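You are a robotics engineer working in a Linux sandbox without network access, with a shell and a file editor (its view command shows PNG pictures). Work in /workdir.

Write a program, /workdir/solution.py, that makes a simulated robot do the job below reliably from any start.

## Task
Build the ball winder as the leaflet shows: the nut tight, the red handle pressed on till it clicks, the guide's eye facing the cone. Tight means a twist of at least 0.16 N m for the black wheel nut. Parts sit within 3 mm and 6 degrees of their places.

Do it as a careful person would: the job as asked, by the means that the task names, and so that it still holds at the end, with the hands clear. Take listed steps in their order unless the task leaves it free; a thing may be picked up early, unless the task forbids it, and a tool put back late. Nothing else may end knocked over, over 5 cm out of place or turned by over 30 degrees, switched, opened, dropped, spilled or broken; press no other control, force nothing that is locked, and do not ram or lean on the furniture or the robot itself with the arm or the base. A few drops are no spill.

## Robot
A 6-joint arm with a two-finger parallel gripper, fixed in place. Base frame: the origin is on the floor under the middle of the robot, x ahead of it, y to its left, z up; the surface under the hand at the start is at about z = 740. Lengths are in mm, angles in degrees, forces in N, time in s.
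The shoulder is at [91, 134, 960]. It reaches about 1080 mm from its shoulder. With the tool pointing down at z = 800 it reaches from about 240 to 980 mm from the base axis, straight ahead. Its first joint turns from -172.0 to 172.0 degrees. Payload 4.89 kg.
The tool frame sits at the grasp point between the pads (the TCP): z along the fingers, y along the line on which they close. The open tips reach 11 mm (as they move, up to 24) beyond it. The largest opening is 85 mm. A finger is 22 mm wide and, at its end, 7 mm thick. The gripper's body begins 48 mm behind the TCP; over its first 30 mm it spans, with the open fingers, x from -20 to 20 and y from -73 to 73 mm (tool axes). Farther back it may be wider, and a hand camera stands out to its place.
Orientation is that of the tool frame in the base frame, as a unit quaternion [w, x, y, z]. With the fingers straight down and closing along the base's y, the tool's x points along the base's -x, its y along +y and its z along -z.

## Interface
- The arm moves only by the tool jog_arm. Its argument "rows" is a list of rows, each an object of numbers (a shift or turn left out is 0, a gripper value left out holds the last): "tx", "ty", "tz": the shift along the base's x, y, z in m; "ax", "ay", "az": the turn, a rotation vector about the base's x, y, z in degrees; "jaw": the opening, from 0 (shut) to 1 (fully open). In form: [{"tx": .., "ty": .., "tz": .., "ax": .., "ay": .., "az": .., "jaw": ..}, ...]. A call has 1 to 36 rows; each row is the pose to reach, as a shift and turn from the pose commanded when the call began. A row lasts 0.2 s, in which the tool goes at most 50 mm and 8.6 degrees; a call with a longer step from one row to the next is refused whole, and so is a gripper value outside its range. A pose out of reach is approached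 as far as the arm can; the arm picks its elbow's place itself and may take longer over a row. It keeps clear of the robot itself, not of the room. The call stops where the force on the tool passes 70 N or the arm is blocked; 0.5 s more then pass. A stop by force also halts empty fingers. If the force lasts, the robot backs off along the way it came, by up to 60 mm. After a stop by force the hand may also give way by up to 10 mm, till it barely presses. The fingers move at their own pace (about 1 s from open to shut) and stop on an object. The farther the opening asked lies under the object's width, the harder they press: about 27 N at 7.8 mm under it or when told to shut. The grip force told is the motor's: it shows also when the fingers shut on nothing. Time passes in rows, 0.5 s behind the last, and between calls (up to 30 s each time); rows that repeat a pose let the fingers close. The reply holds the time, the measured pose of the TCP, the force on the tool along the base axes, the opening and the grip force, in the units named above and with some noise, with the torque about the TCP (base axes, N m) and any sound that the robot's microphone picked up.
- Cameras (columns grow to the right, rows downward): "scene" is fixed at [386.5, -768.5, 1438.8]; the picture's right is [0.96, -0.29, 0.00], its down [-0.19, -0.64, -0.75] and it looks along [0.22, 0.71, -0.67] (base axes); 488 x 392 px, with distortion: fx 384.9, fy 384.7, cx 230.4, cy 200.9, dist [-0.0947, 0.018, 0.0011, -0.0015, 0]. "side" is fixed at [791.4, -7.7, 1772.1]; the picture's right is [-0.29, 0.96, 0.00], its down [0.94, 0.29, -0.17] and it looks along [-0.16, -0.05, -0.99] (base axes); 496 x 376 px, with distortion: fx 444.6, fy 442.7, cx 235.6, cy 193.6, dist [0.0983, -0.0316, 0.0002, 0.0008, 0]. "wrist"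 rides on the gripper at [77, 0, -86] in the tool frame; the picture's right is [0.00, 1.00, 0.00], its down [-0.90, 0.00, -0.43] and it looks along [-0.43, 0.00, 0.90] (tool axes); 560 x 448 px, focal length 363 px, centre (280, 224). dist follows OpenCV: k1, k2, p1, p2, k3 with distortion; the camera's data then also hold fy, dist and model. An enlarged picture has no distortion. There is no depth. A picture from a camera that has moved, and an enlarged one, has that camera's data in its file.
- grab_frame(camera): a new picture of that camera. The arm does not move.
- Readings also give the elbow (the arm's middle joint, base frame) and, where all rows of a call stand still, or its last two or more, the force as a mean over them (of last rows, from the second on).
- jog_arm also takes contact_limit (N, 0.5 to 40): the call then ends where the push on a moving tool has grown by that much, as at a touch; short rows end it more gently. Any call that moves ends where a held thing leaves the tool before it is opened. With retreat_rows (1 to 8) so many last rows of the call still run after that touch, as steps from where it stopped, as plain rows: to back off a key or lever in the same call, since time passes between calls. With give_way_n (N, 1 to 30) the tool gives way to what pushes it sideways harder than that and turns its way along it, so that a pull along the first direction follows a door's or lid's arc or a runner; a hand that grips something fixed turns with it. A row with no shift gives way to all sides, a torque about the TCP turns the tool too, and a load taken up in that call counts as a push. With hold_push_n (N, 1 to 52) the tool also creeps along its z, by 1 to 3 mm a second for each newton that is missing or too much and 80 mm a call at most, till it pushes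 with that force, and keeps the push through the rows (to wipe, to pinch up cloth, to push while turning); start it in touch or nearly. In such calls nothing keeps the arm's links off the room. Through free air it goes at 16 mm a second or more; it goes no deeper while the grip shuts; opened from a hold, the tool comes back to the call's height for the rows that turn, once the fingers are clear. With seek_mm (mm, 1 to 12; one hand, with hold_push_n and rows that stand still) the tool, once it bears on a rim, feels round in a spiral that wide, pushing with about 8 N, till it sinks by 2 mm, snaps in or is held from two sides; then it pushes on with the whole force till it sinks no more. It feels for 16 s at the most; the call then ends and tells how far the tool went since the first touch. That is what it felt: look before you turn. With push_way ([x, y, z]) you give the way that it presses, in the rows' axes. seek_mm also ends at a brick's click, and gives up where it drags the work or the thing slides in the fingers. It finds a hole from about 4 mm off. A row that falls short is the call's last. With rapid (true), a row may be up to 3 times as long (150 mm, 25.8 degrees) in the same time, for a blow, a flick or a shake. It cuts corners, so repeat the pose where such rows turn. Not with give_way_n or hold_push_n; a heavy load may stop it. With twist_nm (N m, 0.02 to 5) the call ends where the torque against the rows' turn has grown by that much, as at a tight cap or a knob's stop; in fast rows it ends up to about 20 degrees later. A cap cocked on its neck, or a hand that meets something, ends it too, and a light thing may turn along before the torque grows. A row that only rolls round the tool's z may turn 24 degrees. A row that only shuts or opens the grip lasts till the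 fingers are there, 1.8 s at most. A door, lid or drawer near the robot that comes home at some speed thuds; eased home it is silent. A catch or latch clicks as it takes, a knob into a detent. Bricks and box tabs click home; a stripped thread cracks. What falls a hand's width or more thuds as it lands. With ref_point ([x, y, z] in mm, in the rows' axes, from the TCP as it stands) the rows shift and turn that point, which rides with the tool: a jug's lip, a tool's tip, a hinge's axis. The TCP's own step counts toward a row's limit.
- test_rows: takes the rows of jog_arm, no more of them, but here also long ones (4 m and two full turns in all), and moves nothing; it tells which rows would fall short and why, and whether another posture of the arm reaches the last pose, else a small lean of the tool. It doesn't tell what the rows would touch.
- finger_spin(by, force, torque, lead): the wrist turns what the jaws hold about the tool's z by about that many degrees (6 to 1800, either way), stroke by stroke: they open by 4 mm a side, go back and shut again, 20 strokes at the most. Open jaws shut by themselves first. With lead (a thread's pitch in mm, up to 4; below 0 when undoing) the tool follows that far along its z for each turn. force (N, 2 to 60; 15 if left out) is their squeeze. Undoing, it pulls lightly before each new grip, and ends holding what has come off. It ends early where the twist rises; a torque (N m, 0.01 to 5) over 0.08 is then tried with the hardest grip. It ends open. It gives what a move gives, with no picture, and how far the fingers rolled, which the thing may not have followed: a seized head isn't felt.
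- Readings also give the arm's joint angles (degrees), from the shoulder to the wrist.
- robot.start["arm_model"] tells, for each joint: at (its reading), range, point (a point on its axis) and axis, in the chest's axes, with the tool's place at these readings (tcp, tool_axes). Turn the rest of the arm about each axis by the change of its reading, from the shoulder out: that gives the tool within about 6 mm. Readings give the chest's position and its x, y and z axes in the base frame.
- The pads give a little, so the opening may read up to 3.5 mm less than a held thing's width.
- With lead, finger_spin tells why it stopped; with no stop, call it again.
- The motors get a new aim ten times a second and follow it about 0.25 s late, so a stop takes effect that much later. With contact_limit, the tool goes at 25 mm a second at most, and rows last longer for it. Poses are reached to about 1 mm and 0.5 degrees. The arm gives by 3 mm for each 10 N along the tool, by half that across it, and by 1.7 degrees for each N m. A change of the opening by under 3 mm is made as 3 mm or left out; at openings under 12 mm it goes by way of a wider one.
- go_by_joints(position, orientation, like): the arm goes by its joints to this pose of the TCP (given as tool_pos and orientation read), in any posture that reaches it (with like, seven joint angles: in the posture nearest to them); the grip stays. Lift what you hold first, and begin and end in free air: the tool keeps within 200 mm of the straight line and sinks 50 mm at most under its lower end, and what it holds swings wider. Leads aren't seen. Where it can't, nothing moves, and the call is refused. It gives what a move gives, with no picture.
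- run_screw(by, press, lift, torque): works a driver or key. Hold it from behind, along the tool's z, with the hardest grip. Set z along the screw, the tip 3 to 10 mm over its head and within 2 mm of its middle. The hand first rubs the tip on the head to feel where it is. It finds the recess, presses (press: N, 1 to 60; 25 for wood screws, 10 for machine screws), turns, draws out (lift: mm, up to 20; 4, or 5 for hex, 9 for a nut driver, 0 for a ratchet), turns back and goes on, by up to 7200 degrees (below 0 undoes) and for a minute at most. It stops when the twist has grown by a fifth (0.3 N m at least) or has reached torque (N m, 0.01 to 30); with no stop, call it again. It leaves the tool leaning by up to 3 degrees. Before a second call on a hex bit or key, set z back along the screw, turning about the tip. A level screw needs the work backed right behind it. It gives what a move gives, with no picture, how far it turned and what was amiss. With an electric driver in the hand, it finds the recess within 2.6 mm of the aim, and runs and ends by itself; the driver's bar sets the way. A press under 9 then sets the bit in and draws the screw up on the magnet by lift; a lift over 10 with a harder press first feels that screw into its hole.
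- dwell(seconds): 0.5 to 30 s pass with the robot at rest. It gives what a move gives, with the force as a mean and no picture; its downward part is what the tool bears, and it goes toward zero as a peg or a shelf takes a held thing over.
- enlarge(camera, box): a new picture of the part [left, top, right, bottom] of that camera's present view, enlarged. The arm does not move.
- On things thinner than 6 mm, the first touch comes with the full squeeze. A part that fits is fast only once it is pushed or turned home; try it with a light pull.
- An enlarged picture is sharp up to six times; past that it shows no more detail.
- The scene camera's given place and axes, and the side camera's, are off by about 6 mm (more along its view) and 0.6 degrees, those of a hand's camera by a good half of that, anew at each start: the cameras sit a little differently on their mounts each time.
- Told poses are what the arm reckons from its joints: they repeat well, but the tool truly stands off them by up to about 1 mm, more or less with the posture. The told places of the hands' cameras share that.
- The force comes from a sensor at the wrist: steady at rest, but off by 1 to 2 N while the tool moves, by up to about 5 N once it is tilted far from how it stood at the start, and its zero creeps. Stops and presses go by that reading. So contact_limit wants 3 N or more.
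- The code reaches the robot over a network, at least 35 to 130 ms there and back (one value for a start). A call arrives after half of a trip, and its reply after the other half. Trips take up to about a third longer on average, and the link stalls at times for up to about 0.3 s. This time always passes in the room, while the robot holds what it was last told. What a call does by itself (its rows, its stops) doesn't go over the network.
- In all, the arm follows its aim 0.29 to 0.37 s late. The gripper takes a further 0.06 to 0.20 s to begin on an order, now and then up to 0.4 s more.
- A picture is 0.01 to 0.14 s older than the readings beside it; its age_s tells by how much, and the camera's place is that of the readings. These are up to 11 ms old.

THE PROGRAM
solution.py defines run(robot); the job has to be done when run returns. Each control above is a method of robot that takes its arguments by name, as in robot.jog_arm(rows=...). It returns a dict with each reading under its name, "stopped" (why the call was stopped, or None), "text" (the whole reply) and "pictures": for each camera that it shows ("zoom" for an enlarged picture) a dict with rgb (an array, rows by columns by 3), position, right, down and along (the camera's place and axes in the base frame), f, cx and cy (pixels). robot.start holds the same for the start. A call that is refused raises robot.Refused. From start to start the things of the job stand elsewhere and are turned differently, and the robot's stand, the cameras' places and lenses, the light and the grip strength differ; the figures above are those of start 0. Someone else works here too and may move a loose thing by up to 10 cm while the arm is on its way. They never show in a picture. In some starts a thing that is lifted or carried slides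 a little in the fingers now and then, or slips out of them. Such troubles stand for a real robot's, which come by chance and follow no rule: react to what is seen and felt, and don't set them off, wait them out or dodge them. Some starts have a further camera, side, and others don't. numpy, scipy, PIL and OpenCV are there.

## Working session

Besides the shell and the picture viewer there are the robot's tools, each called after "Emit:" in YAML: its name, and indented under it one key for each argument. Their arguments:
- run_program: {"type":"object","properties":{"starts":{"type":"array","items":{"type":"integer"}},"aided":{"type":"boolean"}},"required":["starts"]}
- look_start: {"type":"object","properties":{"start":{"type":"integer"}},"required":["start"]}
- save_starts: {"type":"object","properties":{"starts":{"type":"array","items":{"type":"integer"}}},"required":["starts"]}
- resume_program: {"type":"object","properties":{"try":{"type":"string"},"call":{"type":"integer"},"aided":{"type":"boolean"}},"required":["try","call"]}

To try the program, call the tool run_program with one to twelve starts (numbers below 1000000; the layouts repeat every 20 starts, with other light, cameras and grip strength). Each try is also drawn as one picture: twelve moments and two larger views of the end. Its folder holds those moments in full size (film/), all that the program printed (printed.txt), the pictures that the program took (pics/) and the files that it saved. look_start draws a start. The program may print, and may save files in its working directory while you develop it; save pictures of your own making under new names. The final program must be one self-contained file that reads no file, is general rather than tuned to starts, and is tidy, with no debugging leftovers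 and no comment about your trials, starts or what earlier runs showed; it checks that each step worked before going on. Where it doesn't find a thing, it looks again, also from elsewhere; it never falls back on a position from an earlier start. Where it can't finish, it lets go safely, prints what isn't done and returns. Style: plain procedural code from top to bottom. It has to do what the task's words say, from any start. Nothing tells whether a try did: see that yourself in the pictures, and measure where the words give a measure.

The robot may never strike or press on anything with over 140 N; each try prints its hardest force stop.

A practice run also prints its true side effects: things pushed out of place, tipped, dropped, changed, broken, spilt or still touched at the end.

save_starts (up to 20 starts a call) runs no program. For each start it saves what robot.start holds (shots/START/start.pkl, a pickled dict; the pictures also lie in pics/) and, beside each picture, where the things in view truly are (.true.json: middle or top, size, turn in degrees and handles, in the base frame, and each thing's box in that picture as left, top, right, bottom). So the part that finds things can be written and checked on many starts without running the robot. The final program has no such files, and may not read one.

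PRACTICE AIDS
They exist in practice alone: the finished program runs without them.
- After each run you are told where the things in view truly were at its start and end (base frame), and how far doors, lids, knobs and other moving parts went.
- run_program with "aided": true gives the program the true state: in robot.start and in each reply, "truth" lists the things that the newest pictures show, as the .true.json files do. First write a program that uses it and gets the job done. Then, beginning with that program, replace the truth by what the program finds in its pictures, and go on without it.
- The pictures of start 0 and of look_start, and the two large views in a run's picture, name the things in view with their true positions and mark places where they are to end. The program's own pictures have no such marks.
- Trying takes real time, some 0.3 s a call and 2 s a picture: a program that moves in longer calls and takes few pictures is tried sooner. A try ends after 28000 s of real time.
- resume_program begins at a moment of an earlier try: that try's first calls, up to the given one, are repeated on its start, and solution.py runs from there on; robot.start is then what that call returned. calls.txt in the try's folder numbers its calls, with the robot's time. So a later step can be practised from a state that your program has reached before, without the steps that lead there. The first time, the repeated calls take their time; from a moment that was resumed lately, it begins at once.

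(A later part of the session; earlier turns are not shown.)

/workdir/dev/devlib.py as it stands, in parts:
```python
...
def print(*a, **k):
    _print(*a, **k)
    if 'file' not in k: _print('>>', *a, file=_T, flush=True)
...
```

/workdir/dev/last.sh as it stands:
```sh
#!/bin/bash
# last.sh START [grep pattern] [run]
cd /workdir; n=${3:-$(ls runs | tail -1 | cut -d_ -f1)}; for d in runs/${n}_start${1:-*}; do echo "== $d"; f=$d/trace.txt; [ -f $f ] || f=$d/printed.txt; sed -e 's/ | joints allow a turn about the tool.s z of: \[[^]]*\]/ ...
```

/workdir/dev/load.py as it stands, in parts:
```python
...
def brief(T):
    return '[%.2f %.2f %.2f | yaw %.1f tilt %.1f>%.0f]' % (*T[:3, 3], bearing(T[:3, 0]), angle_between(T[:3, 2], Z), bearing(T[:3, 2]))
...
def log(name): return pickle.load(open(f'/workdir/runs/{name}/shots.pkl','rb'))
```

```bash
cd /workdir; sed -n 50,115p src/e_see.py; cat dev/load.py dev/ov.py dev/ed.py; ls runs; ls shots | head -30
```

```text
            tool = turn(heading * Z) @ turn((25.5 - slant) * Y) @ DOWN
            tool[:3, 3] = point - carry(tool @ CAMERA, distance * Z)
            effort = 400 * rank + abs(wrist_roll(tool) - wrist_roll(world["aim"]))
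            choices.append((effort + 0.3 * abs(wrist_roll(tool)), tool))
    for _, tool in sorted(choices, key=lambda choice: choice[0]):
        if min(clearance(world, tool, world["width"], things)) > 25:
            travel(world, tool)
            return True
    return False


def on_level(view, place, height):
    """The point at this height that a pixel shows."""
    ray = np.append((np.asarray(place) - view["middle"]) / view["f"], 1.0) @ view["eye"][:3, :3].T
    return view["eye"][:3, 3] + ray * (height - view["eye"][2, 3]) / min(ray[2], -1e-3)


def silhouette(view, thing, pose, corner=(0, 0), size=None):
    """Mask of a thing at a pose in the camera's frame."""
    width, height = view["size"] if size is None else size
    mask = np.zeros((height, width), np.uint8)
    ahead = carry(pose, thing["points"])
    flat = np.clip(pixels(view, ahead) - corner, -8000, 8000)
    for span in thing["solids"]:
        if (ahead[span, 2] > 1).any():
            cv2.fillConvexPoly(mask, cv2.convexHull((flat[span] * 8).astype(np.int32)), 1, shift=3)
    return mask


def grown(mask, radius):
    side = 2 * int(np.ceil(radius)) + 1
    return cv2.dilate(mask.astype(np.uint8), cv2.getStructuringElement(cv2.MORPH_ELLIPSE, (side, side)))


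def colour_maps(view):
    """For each colour of the kit, how likely each pixel has it."""
    if "colours" not in view:
        logs = np.log(cv2.GaussianBlur(view["rgb"].astype(np.float32), (0, 0), 0.7) + 4)
        tones = np.dstack([logs[..., 0] - logs[..., 1], logs[..., 2] - logs[..., 1], logs[..., 1]])
        green = (tones[..., 0] < 0.03) & (tones[..., 1] < -0.1) & (tones[..., 2] > 3.6)
        bench = np.median(tones[green], axis=0) if green.sum() > 200 else np.float32([-0.06, -0.3, 4.9])
        odds = {name: sum(np.exp(-0.5 * np.minimum((((tones - bench - mean) / spread) ** 2).sum(2), 60))
                          for mean, spread in modes) for name, modes in COLOURS.items()}
        odds["glare"] = np.clip((view["rgb"][..., :2].min(2) - 225.0) / 20, 0, 1) * np.clip(3 * (tones[..., 2] - bench[2]) - 0.6, 0, 1)
        total = sum(odds.values()) + 1e-4
        view["colours"] = {name: (value / total).astype(np.float32) for name, value in odds.items()}
    return view["colours"]


def bench_area(view):
    """Mask of the bench top, with all that stands on it."""
    green = cv2.morphologyEx((colour_maps(view)["bench"] > 0.5).astype(np.uint8), cv2.MORPH_OPEN, np.ones((5, 5)))
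    count, labels, stats, _ = cv2.connectedComponentsWithStats(green)
    area = np.zeros_like(green)
    if count > 1:
        large = np.isin(labels, 1 + np.flatnonzero(stats[1:, 4] > 0.1 * stats[1:, 4].max()))
        cv2.fillConvexPoly(area, cv2.convexHull(cv2.findNonZero(large.astype(np.uint8))), 1)
    return area


def blobs(view, mask, height, least_area):
    """Middles (base frame, at this height) of the mask's patches of at least that many square mm, largest first."""
    mask = cv2.morphologyEx(mask.astype(np.uint8), cv2.MORPH_OPEN, np.ones((3, 3)))
    count, _, stats, centres = cv2.connectedComponentsWithStats(mask)
    found = []
    for k in 1 + np.argsort(-stats[1:count, 4]):
import glob,pickle,json,sys,time
for f in sorted(glob.glob('/workdir/src/*.py')): exec(compile(open(f).read(),f,'exec'))
from PIL import Image
np.set_printoptions(precision=2,suppress=True,linewidth=200)
class Fake:
    def __init__(s,start): s.start=start
def brief(T):
    return '[%.2f %.2f %.2f | yaw %.1f tilt %.1f>%.0f]' % (*T[:3, 3], bearing(T[:3, 0]), angle_between(T[:3, 2], Z), bearing(T[:3, 2]))
def mont(ims,cols=4,w=500,name='m'):
    h=w*4//5; ims=[cv2.resize(i,(w,h),interpolation=cv2.INTER_AREA) for i in ims]
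    while len(ims)%cols: ims.append(np.zeros((h,w,3),np.uint8))
    Image.fromarray(np.vstack([np.hstack(ims[i:i+cols]) for i in range(0,len(ims),cols)])).save(f'/workdir/pics/{name}.png')
def draw(im,view,thing,pose,col=(0,255,255),others=()):
    P=inverse(view['eye'])@pose
    pts,n=outline(thing,P,view,view['covers']+[(o,inverse(view['eye'])@a,.6) for o,a in others])
    for q in pixels(view,carry(P,pts))[::2]: cv2.circle(im,tuple((q*16).astype(int).tolist()),9,col,-1,cv2.LINE_AA,4)
def truths(s):
    seen={}
    for f in glob.glob(f'/workdir/shots/{s%20}/pics/*.true.json'):
        for t in json.load(open(f))['things']: seen[(t['name'],tuple(t['centre']))]=t
    return list(seen.values())
def label(im,t): cv2.putText(im,str(t),(5,20),0,.65,(255,255,0),2); return im
def trace(*a):
    print('   ', *[brief(x) if isinstance(x, np.ndarray) and x.shape == (4, 4) else (round(float(x), 2) if isinstance(x, (float, np.floating)) else x) for x in a])
def shots(run):
    L=pickle.load(open(glob.glob(f'/workdir/runs/{run:03d}_*/shots.pkl')[0],'rb')); return L
def view_of(p):
    w=dict(p['world']); w['lens']={'f':363.,'middle':np.array([280.,224.]),'size':np.array([560,448])}
    return make_view(w,p,p['on_hand']),w
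def big(v,k=1.7):
    im=cv2.resize(v['rgb'],None,fx=k,fy=k,interpolation=cv2.INTER_CUBIC)
    return im,dict(v,f=v['f']*k,middle=(v['middle']+.5)*k-.5,size=v['size']*k)
def view_of(p):
    w=dict(p['world']); w['lens']={'f':363.,'middle':np.array([280.,224.]),'size':np.array([560,448])}; w.setdefault('looks',5); w.setdefault('offset',np.zeros(3))
    return make_view(w,p,p['on_hand']),w
def log(name): return pickle.load(open(f'/workdir/runs/{name}/shots.pkl','rb'))
exec(open('/workdir/dev/load.py').read())
L=pickle.load(open(f'/workdir/runs/{sys.argv[1]}/shots.pkl','rb'))
ims=[]
for a in sys.argv[2:]:
    plain=a.endswith('p'); n=int(a.rstrip('p'))
    v,w=view_of(L[n]); im=v['rgb'].copy()
    if not plain:
        things=[(SHAPES[t['kind']],t['pose']) for t in w['loose']+list(w['built'].values())]
        if w['board'] is not None: things.append((BOARD,w['board']))
        if w['held']: things.append((SHAPES[w['held']['kind']],w['tool']@w['held']['grip']))
        if w['leaflet'] is not None: things.append((LEAFLET,w['leaflet']))
        for k,(t,p) in enumerate(things):
            if carry(inverse(v['eye'])@p,t['middle'])[2]>20: draw(im,v,t,p,others=things[:k]+things[k+1:])
    ims.append(label(im,f"{n} {L[n]['tag']}"))
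mont(ims,min(len(ims),3) if len(ims)!=4 else 2,640 if len(ims)>4 else 800)
def sub(f,a,b):
    f='/workdir/src/'+f if '/' not in f else f
    s=open(f).read(); assert s.count(a)==1,(f,a,s.count(a)); open(f,'w').write(s.replace(a,b))
002_start0
003_start4
004_start0
005_start0
006_start0
007_start0
008_start0
008_start4
009_start0
010_start0
011_start0
012_start0
013_start0
014_start0
014_start1
014_start2
015_start10
015_start11
015_start3
015_start4
015_start5
015_start6
015_start7
015_start8
015_start9
0
1
10
11
12
13
14
15
16
17
18
19
2
3
4
5
6
7
8
9
```

```bash
cd /workdir; dev/last.sh 4 '>>|PLAN|SLIP' | head -40; ls runs/015_start4; cat runs/015_start4/printed.txt | tail -30
```

```text
== runs/015_start4
 PLAN bush 43 0 0 [651.01 78.27 765.61 | yaw 180.0 tilt 180.0>62] #31
 PLAN bush 43 -330 -30 [987.46 363.46 767.96 | yaw -165.0 tilt 150.0>15] #35
 PLAN wheel 49 0 0 [910.26 -320.59 778.58 | yaw 97.5 tilt 180.0>19] #39
 PLAN nut 43 0 0 [534.70 7.39 767.61 | yaw 165.0 tilt 180.0>-106] #43
 PLAN spindle 51 0 0 [773.50 348.09 777.91 | yaw -82.4 tilt 180.0>48] #47
 PLAN cone 50 -255 -15 [740.39 264.65 795.21 | yaw -165.0 tilt 165.0>15] #51
>> Trying again: there is no way to grip the handle.
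>> Trying again: there is no way to grip the handle.
>> Trying again: there is no way to grip the handle.
>> Trying again: there is no way to grip the handle.
>> Trying again: there is no way to grip the handle.
>> Trying again: there is no way to grip the handle.
>> Trying again: there is no way to grip the handle.
>> Trying again: there is no way to grip the handle.
>> Trying again: there is no way to grip the handle.
>> Trying again: there is no way to grip the handle.
>> Trying again: there is no way to grip the handle.
>> Trying again: there is no way to grip the handle.
>> Trying again: there is no way to grip the handle.
>> Trying again: there is no way to grip the handle.
>> Not done: handle, guide.
calls.txt
film
film.png
pics
printed.txt
shots.pkl
solution.py
trace.txt
Trying again: there is no way to grip the handle.
Trying again: there is no way to grip the handle.
Trying again: there is no way to grip the handle.
Trying again: there is no way to grip the handle.
Trying again: there is no way to grip the handle.
Trying again: there is no way to grip the handle.
Trying again: there is no way to grip the handle.
Trying again: there is no way to grip the handle.
Trying again: there is no way to grip the handle.
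Trying again: there is no way to grip the handle.
Trying again: there is no way to grip the handle.
Trying again: there is no way to grip the handle.
Trying again: there is no way to grip the handle.
Trying again: there is no way to grip the handle.
Not done: handle, guide.
```

Emit:
run_program:
  starts: [12,13,14,15,16,17,18,19]

```text
start 12: the program ran to its end; ended at 563 s after 189 calls; force stops 0; side effects: none; picture: runs/016_start12/film.png
truly, at the start (base frame, mm): brass bush middle [496.0, 203.0, 745.0], turned -128.0 degrees; brass bush middle [793.0, 257.0, 745.0], turned -68.0 degrees; drive wheel middle [806.0, -184.0, 758.0], turned 31.0 degrees; slanted spindle head middle [887.0, 216.0, 776.0], turned 59.0 degrees; winding cone middle [805.0, 439.0, 783.0], turned -47.0 degrees; yarn guide middle [658.0, -352.0, 796.0], turned 87.0 degrees; black wheel nut middle [596.0, -189.0, 747.0], turned 15.0 degrees; red crank handle middle [672.0, -116.0, 752.0], turned 101.0 degrees
truly, at the end (base frame, mm): brass bush middle [784.0, -20.0, 763.0], turned -141.0 degrees; brass bush middle [784.0, 68.0, 763.0], turned -81.0 degrees; drive wheel middle [784.0, -20.0, 786.0], turned -88.0 degrees; slanted spindle head middle [784.0, 69.0, 804.0], turned -90.0 degrees; winding cone middle [784.0, 84.0, 850.0], turned -60.0 degrees; yarn guide middle [784.0, 152.0, 800.0], turned 90.0 degrees; black wheel nut middle [784.0, -20.0, 806.0], turned 30.0 degrees; red crank handle middle [786.0, -62.0, 808.0], turned -144.0 degrees; ball winder leaflet middle [1050.0, 101.0, 873.0], turned -94.0 degrees
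Trying again: the bush is not where it was.
The ball winder is built.

start 13: the program ran to its end; ended at 576 s after 199 calls; force stops 0; side effects: none; picture: runs/016_start13/film.png
truly, at the start (base frame, mm): brass bush middle [855.0, 43.0, 745.0], turned -7.0 degrees; brass bush middle [862.0, 240.0, 745.0], turned -53.0 degrees; drive wheel middle [771.0, -251.0, 758.0], turned 24.0 degrees; slanted spindle head middle [527.0, 100.0, 776.0], turned 149.0 degrees; winding cone middle [781.0, 171.0, 783.0], turned 26.0 degrees; yarn guide middle [503.0, -153.0, 796.0], turned 36.0 degrees; black wheel nut middle [621.0, 35.0, 747.0], turned -112.0 degrees; red crank handle middle [845.0, -481.0, 752.0], turned 161.0 degrees; drilled offcut middle [694.0, -405.0, 751.0], turned -90.0 degrees
truly, at the end (base frame, mm): brass bush middle [734.0, -70.0, 763.0], turned -22.0 degrees; brass bush middle [734.0, 19.0, 763.0], turned -68.0 degrees; drive wheel middle [734.0, -70.0, 786.0], turned -89.0 degrees; slanted spindle head middle [734.0, 19.0, 804.0], turned -90.0 degrees; winding cone middle [734.0, 34.0, 850.0], turned 25.0 degrees; yarn guide middle [734.0, 102.0, 800.0], turned -89.0 degrees; black wheel nut middle [734.0, -70.0, 806.0], turned -100.0 degrees; red crank handle middle [735.0, -112.0, 808.0], turned -157.0 degrees; ball winder leaflet middle [1022.0, -24.0, 873.0], turned -93.0 degrees
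The ball winder is built.

start 14: the program ran to its end; ended at 549 s after 193 calls; force stops 0; side effects: none; picture: runs/016_start14/film.png
truly, at the start (base frame, mm): brass bush middle [160.0, 689.0, 745.0], turned 61.0 degrees; brass bush middle [218.0, 879.0, 745.0], turned -157.0 degrees; drive wheel middle [677.0, 614.0, 758.0], turned 95.0 degrees; slanted spindle head middle [49.0, 696.0, 776.0], turned 134.0 degrees; winding cone middle [127.0, 851.0, 783.0], turned 74.0 degrees; yarn guide middle [659.0, 448.0, 796.0], turned -154.0 degrees; black wheel nut middle [214.0, 501.0, 747.0], turned 171.0 degrees; red crank handle middle [483.0, 610.0, 752.0], turned -36.0 degrees; drilled offcut middle [565.0, 416.0, 751.0], turned -45.0 degrees
truly, at the end (base frame, mm): brass bush middle [356.0, 681.0, 763.0], turned 48.0 degrees; brass bush middle [294.0, 744.0, 763.0], turned -168.0 degrees; drive wheel middle [356.0, 682.0, 786.0], turned -44.0 degrees; slanted spindle head middle [294.0, 744.0, 804.0], turned -44.0 degrees; winding cone middle [283.0, 754.0, 850.0], turned 59.0 degrees; yarn guide middle [235.0, 803.0, 800.0], turned -45.0 degrees; black wheel nut middle [357.0, 682.0, 806.0], turned 174.0 degrees; red crank handle middle [386.0, 653.0, 808.0], turned -101.0 degrees; ball winder leaflet middle [512.0, 920.0, 873.0], turned -45.0 degrees
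Trying again: the bush has slipped out of the fingers.
The ball winder is built.

start 15: the program ran to its end; ended at 527 s after 183 calls; force stops 0; side effects: none; picture: runs/016_start15/film.png
truly, at the start (base frame, mm): brass bush middle [783.0, 78.0, 745.0], turned -173.0 degrees; brass bush middle [491.0, 285.0, 745.0], turned 15.0 degrees; drive wheel middle [506.0, -11.0, 758.0], turned 121.0 degrees; slanted spindle head middle [770.0, 279.0, 776.0], turned -22.0 degrees; winding cone middle [650.0, 218.0, 783.0], turned -117.0 degrees; yarn guide middle [721.0, -297.0, 796.0], turned 44.0 degrees; black wheel nut middle [773.0, -68.0, 747.0], turned 135.0 degrees; red crank handle middle [540.0, -215.0, 752.0], turned -167.0 degrees; drilled offcut middle [644.0, -405.0, 751.0], turned -90.0 degrees
truly, at the end (base frame, mm): brass bush middle [684.0, -70.0, 763.0], turned 173.0 degrees; brass bush middle [684.0, 18.0, 763.0], turned -15.0 degrees; drive wheel middle [684.0, -70.0, 786.0], turned -89.0 degrees; slanted spindle head middle [684.0, 19.0, 804.0], turned -91.0 degrees; winding cone middle [685.0, 34.0, 850.0], turned -134.0 degrees; yarn guide middle [684.0, 102.0, 800.0], turned -91.0 degrees; black wheel nut middle [684.0, -70.0, 806.0], turned 124.0 degrees; red crank handle middle [685.0, -112.0, 808.0], turned -146.0 degrees; ball winder leaflet middle [936.0, -115.0, 873.0], turned -89.0 degrees
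The ball winder is built.

start 16: the program ran to its end; ended at 524 s after 180 calls; force stops 0; side effects: none; picture: runs/016_start16/film.png
truly, at the start (base frame, mm): brass bush middle [844.0, -37.0, 745.0], turned -132.0 degrees; brass bush middle [580.0, -33.0, 745.0], turned -159.0 degrees; drive wheel middle [741.0, -279.0, 758.0], turned 176.0 degrees; slanted spindle head middle [845.0, 188.0, 776.0], turned 78.0 degrees; winding cone middle [786.0, 277.0, 783.0], turned 3.0 degrees; yarn guide middle [913.0, -368.0, 796.0], turned -120.0 degrees; black wheel nut middle [625.0, -284.0, 747.0], turned -28.0 degrees; red crank handle middle [511.0, -36.0, 752.0], turned -130.0 degrees
truly, at the end (base frame, mm): brass bush middle [734.0, 19.0, 763.0], turned -132.0 degrees; brass bush middle [734.0, -70.0, 763.0], turned -158.0 degrees; drive wheel middle [734.0, -70.0, 786.0], turned -89.0 degrees; slanted spindle head middle [734.0, 19.0, 804.0], turned -91.0 degrees; winding cone middle [734.0, 34.0, 850.0], turned -12.0 degrees; yarn guide middle [733.0, 102.0, 800.0], turned -90.0 degrees; black wheel nut middle [734.0, -70.0, 806.0], turned 10.0 degrees; red crank handle middle [735.0, -112.0, 808.0], turned -147.0 degrees; ball winder leaflet middle [1036.0, 51.0, 873.0], turned -91.0 degrees
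The ball winder is built.

start 17: the program ran to its end; ended at 522 s after 186 calls; force stops 0; side effects: none; picture: runs/016_start17/film.png
truly, at the start (base frame, mm): brass bush middle [861.0, 293.0, 745.0], turned -116.0 degrees; brass bush middle [813.0, 387.0, 745.0], turned -8.0 degrees; drive wheel middle [738.0, -216.0, 758.0], turned -107.0 degrees; slanted spindle head middle [554.0, 44.0, 776.0], turned -180.0 degrees; winding cone middle [727.0, 250.0, 783.0], turned -114.0 degrees; yarn guide middle [669.0, -457.0, 796.0], turned -136.0 degrees; black wheel nut middle [767.0, 80.0, 747.0], turned 72.0 degrees; red crank handle middle [454.0, -278.0, 752.0], turned -122.0 degrees
truly, at the end (base frame, mm): brass bush middle [684.0, 69.0, 763.0], turned -116.0 degrees; brass bush middle [684.0, -20.0, 763.0], turned -38.0 degrees; drive wheel middle [684.0, -20.0, 786.0], turned -89.0 degrees; slanted spindle head middle [684.0, 69.0, 804.0], turned -90.0 degrees; winding cone middle [684.0, 84.0, 850.0], turned -131.0 degrees; yarn guide middle [684.0, 152.0, 800.0], turned -89.0 degrees; black wheel nut middle [684.0, -20.0, 806.0], turned 60.0 degrees; red crank handle middle [685.0, -62.0, 808.0], turned -56.0 degrees; ball winder leaflet middle [953.0, 26.0, 873.0], turned -94.0 degrees
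The ball winder is built.

start 18: the program ran to its end; ended at 555 s after 194 calls; force stops 0; side effects: none; picture: runs/016_start18/film.png
truly, at the start (base frame, mm): brass bush middle [528.0, 13.0, 745.0], turned -165.0 degrees; brass bush middle [593.0, 252.0, 745.0], turned 104.0 degrees; drive wheel middle [673.0, -244.0, 758.0], turned 92.0 degrees; slanted spindle head middle [543.0, 76.0, 776.0], turned 98.0 degrees; winding cone middle [726.0, 206.0, 783.0], turned 54.0 degrees; yarn guide middle [713.0, -507.0, 796.0], turned -68.0 degrees; black wheel nut middle [567.0, -78.0, 747.0], turned 145.0 degrees; red crank handle middle [545.0, -186.0, 752.0], turned -41.0 degrees; drilled offcut middle [644.0, -405.0, 751.0], turned -90.0 degrees
truly, at the end (base frame, mm): brass bush middle [684.0, -70.0, 763.0], turned 166.0 degrees; brass bush middle [684.0, 19.0, 763.0], turned 74.0 degrees; drive wheel middle [684.0, -70.0, 786.0], turned -90.0 degrees; slanted spindle head middle [684.0, 18.0, 804.0], turned -90.0 degrees; winding cone middle [684.0, 34.0, 850.0], turned 51.0 degrees; yarn guide middle [684.0, 102.0, 800.0], turned -90.0 degrees; black wheel nut middle [684.0, -70.0, 806.0], turned 161.0 degrees; red crank handle middle [684.0, -112.0, 808.0], turned -32.0 degrees; ball winder leaflet middle [978.0, -39.0, 873.0], turned -86.0 degrees
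Trying again: the wheel is not where it was.
The ball winder is built.

start 19: the program ran to its end; ended at 714 s after 274 calls; force stops 0; side effects: none; picture: runs/016_start19/film.png
truly, at the start (base frame, mm): brass bush middle [920.0, 341.0, 745.0], turned -103.0 degrees; brass bush middle [672.0, -66.0, 745.0], turned 35.0 degrees; drive wheel middle [839.0, -255.0, 758.0], turned -89.0 degrees; slanted spindle head middle [707.0, 160.0, 776.0], turned 8.0 degrees; winding cone middle [849.0, 206.0, 783.0], turned 163.0 degrees; yarn guide middle [758.0, -106.0, 796.0], turned -22.0 degrees; black wheel nut middle [837.0, -483.0, 747.0], turned 68.0 degrees; red crank handle middle [717.0, -283.0, 752.0], turned 52.0 degrees
truly, at the end (base frame, mm): brass bush middle [834.0, -70.0, 763.0], turned -132.0 degrees; brass bush middle [834.0, 19.0, 763.0], turned 35.0 degrees; drive wheel middle [834.0, -70.0, 786.0], turned -89.0 degrees; slanted spindle head middle [834.0, 19.0, 804.0], turned -90.0 degrees; winding cone middle [835.0, 34.0, 850.0], turned 164.0 degrees; yarn guide middle [834.0, 102.0, 800.0], turned -90.0 degrees; black wheel nut middle [834.0, -70.0, 806.0], turned 101.0 degrees; red crank handle middle [835.0, -112.0, 808.0], turned -147.0 degrees; ball winder leaflet middle [1098.0, -28.0, 873.0], turned -81.0 degrees
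Trying again: row 1 steps farther than a row can; nothing moved.
Trying again: row 1 steps farther than a row can; nothing moved.
The ball winder is built.
```

```bash
cd /workdir; dev/last.sh 19 | cut -c1-220 | sed -n 1,200p | grep -v "in hand"
```

```text
== runs/016_start19
>> Trying again: row 1 steps farther than a row can; nothing moved.
 F: [1.1, -1.0, -0.3] | out of reach, approached as far as the arm can: row 25 (row 25: the arm would meet the robot's body; short by 28.0 mm and 5.0 degrees) #15
>> Trying again: row 1 steps farther than a row can; nothing moved.
 F: [0.8, -0.5, 0.0] | out of reach, approached as far as the arm can: row 25 (row 25: the arm would meet the robot's body; short by 28.0 mm and 5.0 degrees) #30
 calibration [-0.01 1.4 15.6 -0.27 -0.18 0.24 1.68 3.55 -0.26] 0.96 4 #37
 examined wheel 0.67 0.85 [837.85 -253.76 740.00 | yaw -88.6 tilt 0.0>100] #39
 examined guide 0.4 0.89 [757.46 -104.09 740.00 | yaw 157.3 tilt 0.0>100] #40
 examined cone 0.81 0.87 [848.90 208.19 740.00 | yaw -0.0 tilt 0.0>-87] #41
 examined spindle 0.65 0.76 [706.90 161.49 740.00 | yaw -170.8 tilt 0.0>-80] #42
 examined bush 0.53 0.87 [671.76 -64.35 740.00 | yaw -0.0 tilt 0.0>-176] #43
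 examined offcut 0.49 0.49 [1119.62 153.10 740.00 | yaw 98.5 tilt 0.0>76] #48
 examined bush 0.62 0.77 [919.64 342.75 740.00 | yaw -0.0 tilt 0.0>-61] #49
 examined offcut 0.77 1.0 [793.74 -403.24 740.00 | yaw -0.1 tilt 0.0>7] #51
 examined handle 0.79 0.9 [732.92 -261.02 751.03 | yaw -127.8 tilt 88.0>-128] #52
 examined nut 0.74 0.85 [836.71 -481.14 740.00 | yaw -0.0 tilt 0.0>66] #53
 board height 757.92 #53
 calibration [-0.34 1.86 15.69 -0.18 -0.11 -0. -0.17 -0. 0.24] 0.96 8 #57
 PLAN bush 43 0 0 [671.76 -64.35 765.42 | yaw 165.0 tilt 180.0>4] #58
 look again bush [-0.41 -1.05 -0. ] [671.35 -65.40 739.92 | yaw -0.0 tilt 0.0>-25] 0.99 #59
 gripped bush 27.9 26.6 [0.66 0.06 25.57 | yaw 165.2 tilt 179.9>173] #59
 down [0.25 -0.35 -0.01 | yaw -0.1 tilt 0.3>17] F: [0.8, 0.6, 0.3] | row 21: touch #60
 misfit spindle's bush -0.31 0.0 [0.52 -0.28 -0.31 | yaw 0.0 tilt 0.0>-19] 0.98 #61
 PLAN bush 43 -330 -15 [921.98 343.38 767.62 | yaw -165.0 tilt 165.0>15] #62
 look again bush [ 0.04 -0.59 -0. ] [919.68 342.16 739.92 | yaw 0.0 tilt 0.0>-10] 1.0 #63
 gripped bush 27.5 26.7 [9.04 0.07 26.03 | yaw 164.3 tilt 165.0>180] #63
 down [0.21 0.08 -0.35 | yaw 0.2 tilt 0.1>76] F: [0.7, 0.9, 0.6] | row 21: touch #64
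 misfit wheel's bush -0.23 -0.0 [0.36 -0.06 -0.23 | yaw -0.0 tilt 0.0>-8] 0.98 #65
 PLAN guide 33 0 -30 [749.16 -100.61 814.71 | yaw 157.3 tilt 150.0>-23] #67
 look again guide [ 0.99 -1.6 -0. ] [758.45 -105.70 739.92 | yaw 158.3 tilt 0.0>110] 0.96 #68
 gripped guide 18.1 27.2 [29.43 -0.03 69.65 | yaw 0.1 tilt 149.9>-180] #68
 set down [-0.31 0.41 -0.19 | yaw 0.0 tilt 0.0>66] F: [1.5, 1.1, 1.4] | row 12: touch #69
 look again guide [-0. -0.32 -0. ] [573.74 -134.58 739.92 | yaw 165.7 tilt 0.0>149] 0.95 #70
 PLAN wheel 49 0 0 [837.85 -253.76 778.40 | yaw 151.4 tilt 180.0>-80] #71
 look again wheel [ 0.37 -0.79 -0. ] [838.21 -254.56 739.92 | yaw -88.6 tilt 0.0>63] 0.96 #72
 gripped wheel 34.0 26.8 [0.62 -0.69 38.45 | yaw -119.9 tilt 179.8>166] #72
 down [-0.05 0.09 -0.06 | yaw -0.3 tilt 0.3>20] F: [1.6, 0.7, 0.2] | row 24: touch #73
 misfit wheel 0.08 56.01 [-0.34 -0.14 0.08 | yaw 56.0 tilt 0.0>28] 0.12 #74
 misfit wheel 0.1 0.13 [-0.13 -0.15 0.10 | yaw 0.1 tilt 0.0>-53] 0.92 #75
 PLAN nut 43 150 -15 [838.42 -482.85 769.62 | yaw 135.0 tilt 165.0>-45] #77
 look again nut [ 0.23 -0.95 0. ] [836.93 -482.09 739.92 | yaw -0.0 tilt 0.0>58] 0.95 #78
 gripped nut 27.9 26.6 [9.41 0.05 28.61 | yaw -15.5 tilt 165.2>-180] #78
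 set down [-0.41 0.26 -0.16 | yaw -0.1 tilt 0.1>-131] F: [0.8, 0.5, 0.5] | row 12: touch #79
 look again nut [ 0.59 -0.1 0. ] [593.96 25.69 739.92 | yaw -177.2 tilt 0.0>-180] 0.95 #80
 PLAN nut 43 -180 0 [593.96 25.69 767.42 | yaw 167.8 tilt 180.0>0] #81
 look again nut [-0.67 0.23 0. ] [593.29 25.91 739.92 | yaw -177.2 tilt 0.0>-178] 0.89 #82
 gripped nut 27.9 26.9 [-0.47 -0.38 27.20 | yaw 165.2 tilt 179.9>84] #82
 down [0.10 -0.45 5.74 | yaw 0.1 tilt 0.4>45] F: [-0.3, 0.2, -0.4] | row 13: touch #83
 spin [833.28 -68.78 830.81 | yaw 165.6 tilt 179.2>165] F: [0.3, 0.3, 0.4] | mean force: [0.39, 0.46, 0.5] | fingers rolled: 900.0 | strokes: 7 #83
 spin [833.78 -68.88 828.91 | yaw 165.6 tilt 179.0>-62] F: [0.9, 0.4, 0.2] | mean force: [0.83, 0.25, 0.29] | fingers rolled: 900.0 | strokes: 7 #83
 spin [833.78 -69.18 827.51 | yaw 160.0 tilt 179.4>1] F: [1.1, 0.5, -0.5] | mean force: [1.15, 0.58, -0.48] | fingers rolled: 351.0 | strokes: 5 | stopped: the twist at the wrist rose to the torque asked for #83
 twist [-0. -0. -0.45] 0.0 F: [0.7, 0.3, -0.4] | row 3: the torque grew by the amount asked #83
 misfit nut -0.01 0.0 [-0.01 -0.22 -0.01 | yaw 0.0 tilt 0.0>-84] 0.87 #84
 PLAN spindle 51 0 0 [706.90 161.49 777.72 | yaw -170.8 tilt 180.0>100] #85
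 look again spindle [-0.76 -1.03 -0. ] [706.15 160.46 739.92 | yaw -172.0 tilt 0.0>-110] 0.75 #86
 gripped spindle 35.9 26.6 [-0.16 0.07 37.80 | yaw 0.0 tilt 179.8>4] #86
 down [-0.04 -0.23 -0.20 | yaw -0.0 tilt 0.3>120] F: [0.4, 0.1, 0.9] | row 17: touch #87
 misfit spindle -1.35 -0.17 [0.13 -0.35 -1.35 | yaw -0.2 tilt 0.0>-115] 0.61 #88
 PLAN cone 50 -270 15 [846.83 208.19 795.03 | yaw -180.0 tilt 165.0>180] #89
 look again cone [-1.01 -1.09 0. ] [847.90 207.10 739.92 | yaw 0.0 tilt 0.0>-50] 0.99 #90
 gripped cone 35.7 26.0 [-16.39 -0.19 52.28 | yaw 89.9 tilt 164.9>0] #90
 down [-0.01 -0.63 0.15 | yaw 0.1 tilt 0.1>167] F: [0.6, -2.1, 1.1] | row 20: touch #91
 misfit cone 0.68 -0.14 [-0.04 -0.38 0.71 | yaw -0.1 tilt 0.0>-90] 0.98 #92
 PLAN handle 37 -120 -45 [713.75 -285.74 767.38 | yaw 52.2 tilt 137.0>52] #93
 gripped handle 22.1 26.6 [11.74 0.37 33.01 | yaw -67.7 tilt 135.1>180] #94
 down [0.22 0.28 0.34 | yaw 0.2 tilt 0.3>15] F: [1.2, 3.2, 1.4] | row 17: touch #95
 press 22 -0.16 F: [0.2, -0.3, 3.5] | heard: snap | row 11: touch #95
 misfit handle 0.07 1.17 [-0.34 0.87 0.07 | yaw 1.2 tilt 0.0>140] 1.0 #96
 PLAN guide 33 0 -30 [565.02 -132.36 814.71 | yaw 165.7 tilt 150.0>-14] #97
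 look again guide [ 0.22 0.05 -0. ] [573.96 -134.53 739.92 | yaw 165.9 tilt 0.0>124] 0.97 #98
 gripped guide 18.1 26.5 [30.39 0.47 69.71 | yaw -0.0 tilt 149.6>-179] #98
 down [-0.97 -0.77 12.25 | yaw 0.2 tilt 0.2>60] F: [0.6, -1.4, 1.2] | row 11: touch #99
 seek [-3.40 0.51 0.22 | yaw -0.2 tilt 1.6>108] F: [1.9, -1.1, 1.9] | mean force: [0.89, -1.95, 8.55] | the tool went since the first touch: [-2.6, -3.3, 0.1] | row 1: it sank and bears again, or is held from two sides #
 misfit guide 0.66 0.2 [-0.42 -0.37 0.66 | yaw 0.2 tilt 0.0>-94] 0.88 #101
 misfit handle -0.02 1.12 [-0.29 0.81 -0.02 | yaw 1.1 tilt 0.0>-38] 0.99 #102
 misfit cone 1.11 0.13 [0.27 -0.71 1.27 | yaw 0.1 tilt 0.0>90] 0.94 #103
>> The ball winder is built.
```

View /workdir/runs/016_start19/film.png

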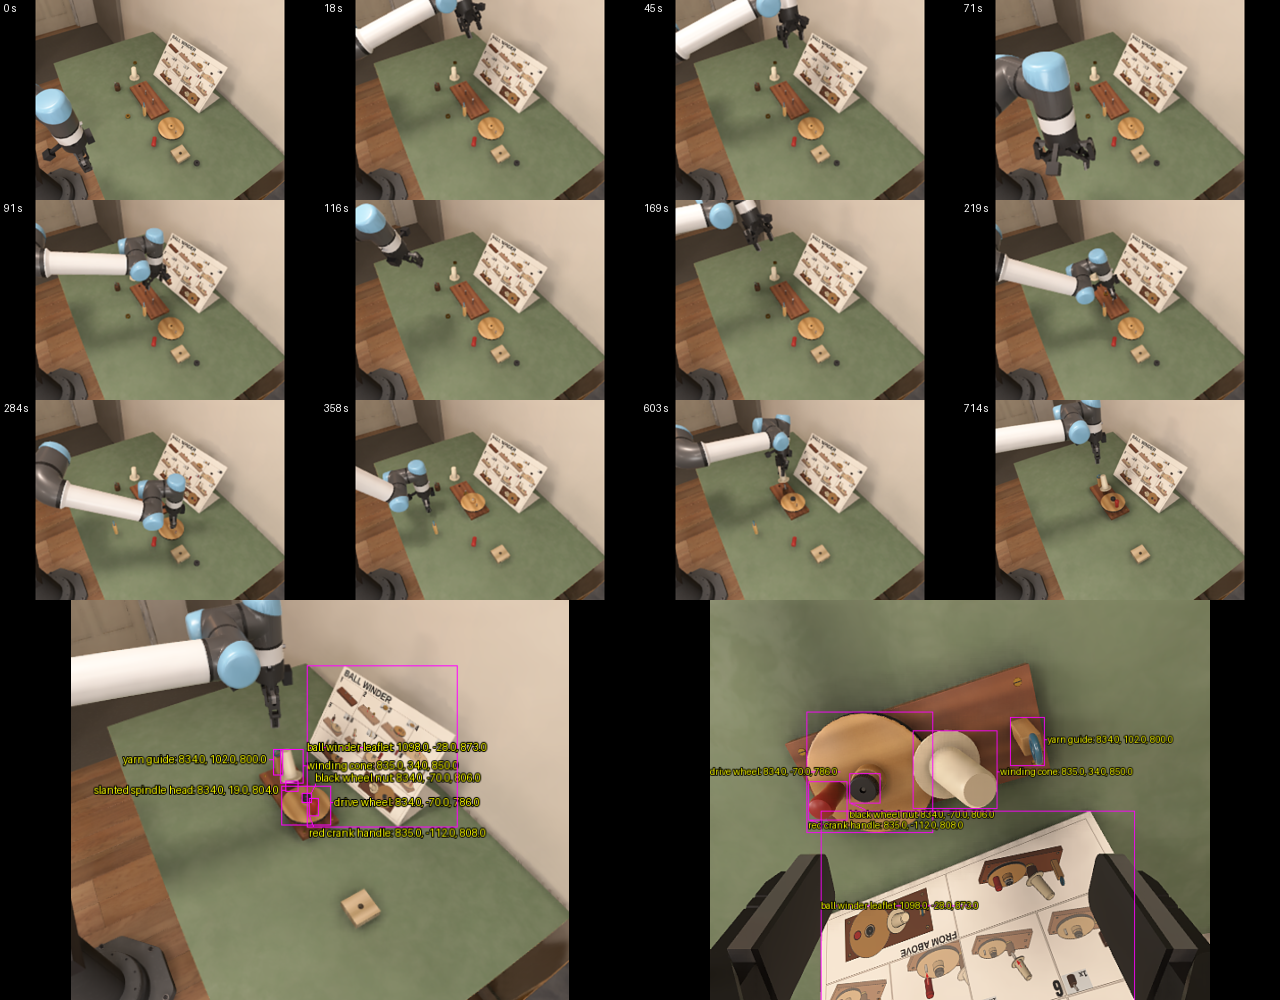

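```bash
cd /workdir; python3 - <<'E'
exec(open('dev/load.py').read())
L=log('016_start19')
for i,p in enumerate(L[:38]): print(i,p['tag'],p['on_hand'],round(p['t']),brief(p['world']['tool']), round(p['f']))
E
python3 dev/ov.py 016_start19 0p 1p 2p 3p 4p 5p; dev/last.sh '*' 'calibration' 016 | grep ' 8 #'; dev/last.sh '*' 'calibration' 015 | grep ' 8 #'; head -60 runs/016_start19/calls.txt
```

```text
0 find_board/prepare False 0 [411.20 -343.50 1025.00 | yaw -179.9 tilt 180.0>0] 430
1 find_board/prepare False 0 [411.20 -343.50 1025.00 | yaw -179.9 tilt 180.0>0] 381
2 find_board/prepare True 5 [796.65 -38.09 1163.70 | yaw -135.1 tilt 166.7>-135] 363
3 find_board/prepare True 5 [796.65 -38.27 1163.81 | yaw -135.1 tilt 166.7>-135] 746
4 find_board/prepare True 10 [889.38 26.38 1165.59 | yaw -60.1 tilt 154.3>-60] 363
5 find_board/prepare True 12 [778.67 -52.77 1163.84 | yaw -74.8 tilt 166.3>-75] 363
6 find_board/prepare True 12 [778.64 -52.62 1163.72 | yaw -74.8 tilt 166.3>-75] 695
7 find_board/prepare True 15 [850.73 -67.13 1163.41 | yaw -74.8 tilt 166.3>-75] 363
8 find_board/prepare True 15 [850.62 -67.04 1163.31 | yaw -74.8 tilt 166.3>-75] 711
9 find_board/prepare True 18 [891.42 12.56 1165.93 | yaw -60.5 tilt 154.9>-60] 363
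10 find_board/prepare True 20 [780.19 -66.78 1163.06 | yaw -75.1 tilt 166.5>-75] 363
11 find_board/prepare True 20 [780.23 -66.72 1162.95 | yaw -75.1 tilt 166.5>-75] 702
12 find_board/prepare True 23 [664.03 -51.89 1146.25 | yaw -75.1 tilt 166.5>-75] 363
13 find_board/prepare True 23 [664.05 -51.88 1146.16 | yaw -75.1 tilt 166.5>-75] 647
14 find_board/prepare True 28 [544.04 390.78 1146.42 | yaw -29.7 tilt 166.7>-30] 363
15 find_board/prepare True 33 [471.00 -464.30 1146.02 | yaw -120.0 tilt 166.5>-120] 363
16 find_board/prepare False 40 [272.55 254.34 1145.96 | yaw -38.3 tilt 172.2>-31] 430
17 find_board/prepare False 40 [272.55 254.34 1145.96 | yaw -38.3 tilt 172.2>-31] 381
18 find_board/prepare True 45 [848.55 -53.29 1163.26 | yaw -74.8 tilt 166.6>-76] 363
19 find_board/prepare True 45 [848.52 -53.22 1163.43 | yaw -74.8 tilt 166.6>-76] 704
20 find_board/prepare True 47 [889.39 26.58 1166.04 | yaw -60.1 tilt 154.4>-60] 363
21 find_board/prepare True 50 [778.81 -53.51 1163.69 | yaw -74.8 tilt 166.7>-74] 363
22 find_board/prepare True 52 [850.77 -67.06 1163.68 | yaw -75.1 tilt 166.5>-75] 363
23 find_board/prepare True 52 [850.80 -67.07 1163.67 | yaw -75.1 tilt 166.4>-75] 713
24 find_board/prepare True 55 [891.39 12.57 1165.77 | yaw -60.1 tilt 154.6>-60] 363
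25 find_board/prepare True 58 [780.88 -67.00 1163.78 | yaw -75.0 tilt 166.5>-75] 363
26 find_board/prepare True 58 [781.11 -67.00 1163.59 | yaw -75.0 tilt 166.5>-75] 703
27 find_board/prepare True 60 [663.87 -51.61 1146.58 | yaw -75.0 tilt 166.5>-75] 363
28 find_board/prepare True 60 [664.00 -51.60 1146.49 | yaw -75.0 tilt 166.5>-75] 647
29 find_board/prepare True 65 [544.05 391.17 1145.74 | yaw -29.8 tilt 166.4>-31] 363
30 find_board/prepare True 71 [470.72 -464.42 1146.46 | yaw -120.1 tilt 166.5>-120] 363
31 find_board/prepare False 77 [272.73 254.84 1146.80 | yaw -38.4 tilt 172.3>-33] 430
32 find_board/prepare False 77 [272.73 254.84 1146.80 | yaw -38.4 tilt 172.3>-33] 381
33 find_board/prepare True 82 [834.43 -55.76 1162.46 | yaw -89.7 tilt 166.5>-90] 363
34 find_board/prepare True 82 [834.40 -55.58 1162.74 | yaw -89.7 tilt 166.5>-90] 747
35 measure_board/prepare True 87 [790.45 -37.60 923.47 | yaw -166.1 tilt 179.9>-49] 363
36 measure_board/prepare True 91 [842.72 -69.25 923.40 | yaw -76.7 tilt 179.8>-167] 363
37 measure_board/prepare True 99 [844.55 14.37 923.56 | yaw 73.6 tilt 179.8>156] 363
 calibration [-0.92 -0.4 -2.3 -0.22 -0.2 0.34 -0.29 0.06 -0.2 ] 0.97 8 #25
 calibration [ 0.02 -1.25 -2.56 0.31 0.22 -0.4 -0.09 0.14 0.35] 0.96 8 #27
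 calibration [ 2.64 0.16 4.09 0.06 -0. 0.05 -0.07 -0.03 0.01] 0.95 8 #25
 calibration [ 3.8 -0.15 3.3 -0.23 -0.21 0.41 0.03 0.02 -0.2 ] 0.98 8 #24
 calibration [ 4.78 1.78 -0.99 0.19 -0.17 0.36 0.07 0.01 -0.2 ] 0.95 8 #25
 calibration [ 3.01 1.43 -1.74 -0. -0.04 0.16 0.03 0.06 -0.15] 0.98 8 #27
 calibration [-0.11 0.01 -2.49 -0.54 -0.2 0.38 0.14 -0. -0.29] 0.98 8 #27
 calibration [-0.34 1.86 15.69 -0.18 -0.11 -0. -0.17 -0. 0.24] 0.96 8 #57
 calibration [-0.72 -0.4 0.55 0.18 0.03 -0.14 -0. -0.01 -0.11] 0.97 8 #26
 calibration [-0.33 0.88 4. 0.16 -0.1 0.22 0.02 0.06 -0.14] 0.97 8 #31
 calibration [-1.95 -1.88 -1.88 -0.02 -0.13 0.06 -0.1 0.04 0.09] 0.98 8 #25
 calibration [ 2.94 3.79 1.49 -0.2 -0.26 0.21 -0.06 -0.03 -0.21] 0.96 8 #30
 calibration [ 2.31 -0.93 0.7 -0.19 0.28 0.04 -0.07 0.14 0.04] 0.96 8 #29
 calibration [-0.17 0.78 -7.66 0.2 -0.3 0.1 0.02 0.02 -0.27] 0.97 8 #25
 calibration [ 0.54 -0.12 0.23 0. -0.05 0.26 0.11 0.02 -0.15] 0.97 8 #33
 calibration [-4.47 -2.09 6.19 0.34 -0.08 0.23 0.09 0.04 0.01] 0.97 8 #27
 calibration [ 4.38 -0.22 9.44 0.04 0.37 0.36 -0.06 0.07 -0.12] 0.95 8 #26
1 0.1 s grab_frame
2 0.6 s grab_frame
3 5.4 s jog_arm
4 5.5 s grab_frame
5 6.1 s enlarge
6 9.7 s jog_arm
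7 9.8 s grab_frame
8 12.5 s jog_arm
9 12.6 s grab_frame
10 13.1 s enlarge
11 15.1 s jog_arm
12 15.2 s grab_frame
13 15.7 s enlarge
14 17.7 s jog_arm
15 17.8 s grab_frame
16 20.4 s jog_arm
17 20.5 s grab_frame
18 21.1 s enlarge
19 23.2 s jog_arm
20 23.3 s grab_frame
21 23.9 s enlarge
22 27.7 s jog_arm
23 27.8 s grab_frame
24 33.4 s jog_arm
25 33.5 s grab_frame
26 39.5 s jog_arm
27 39.7 s grab_frame
28 40.0 s grab_frame
29 44.7 s jog_arm
30 44.8 s grab_frame
31 45.3 s enlarge
32 47.2 s jog_arm
33 47.3 s grab_frame
34 50.0 s jog_arm
35 50.1 s grab_frame
36 52.3 s jog_arm
37 52.4 s grab_frame
38 52.9 s enlarge
39 54.9 s jog_arm
40 55.0 s grab_frame
41 57.6 s jog_arm
42 57.7 s grab_frame
43 58.3 s enlarge
44 60.4 s jog_arm
45 60.5 s grab_frame
46 61.1 s enlarge
47 65.0 s jog_arm
48 65.0 s grab_frame
49 70.7 s jog_arm
50 70.8 s grab_frame
51 76.8 s jog_arm
52 77.0 s grab_frame
53 77.3 s grab_frame
54 82.0 s jog_arm
55 82.1 s grab_frame
56 82.7 s enlarge
57 87.0 s jog_arm
58 87.1 s grab_frame
59 91.1 s jog_arm
60 91.2 s grab_frame
```

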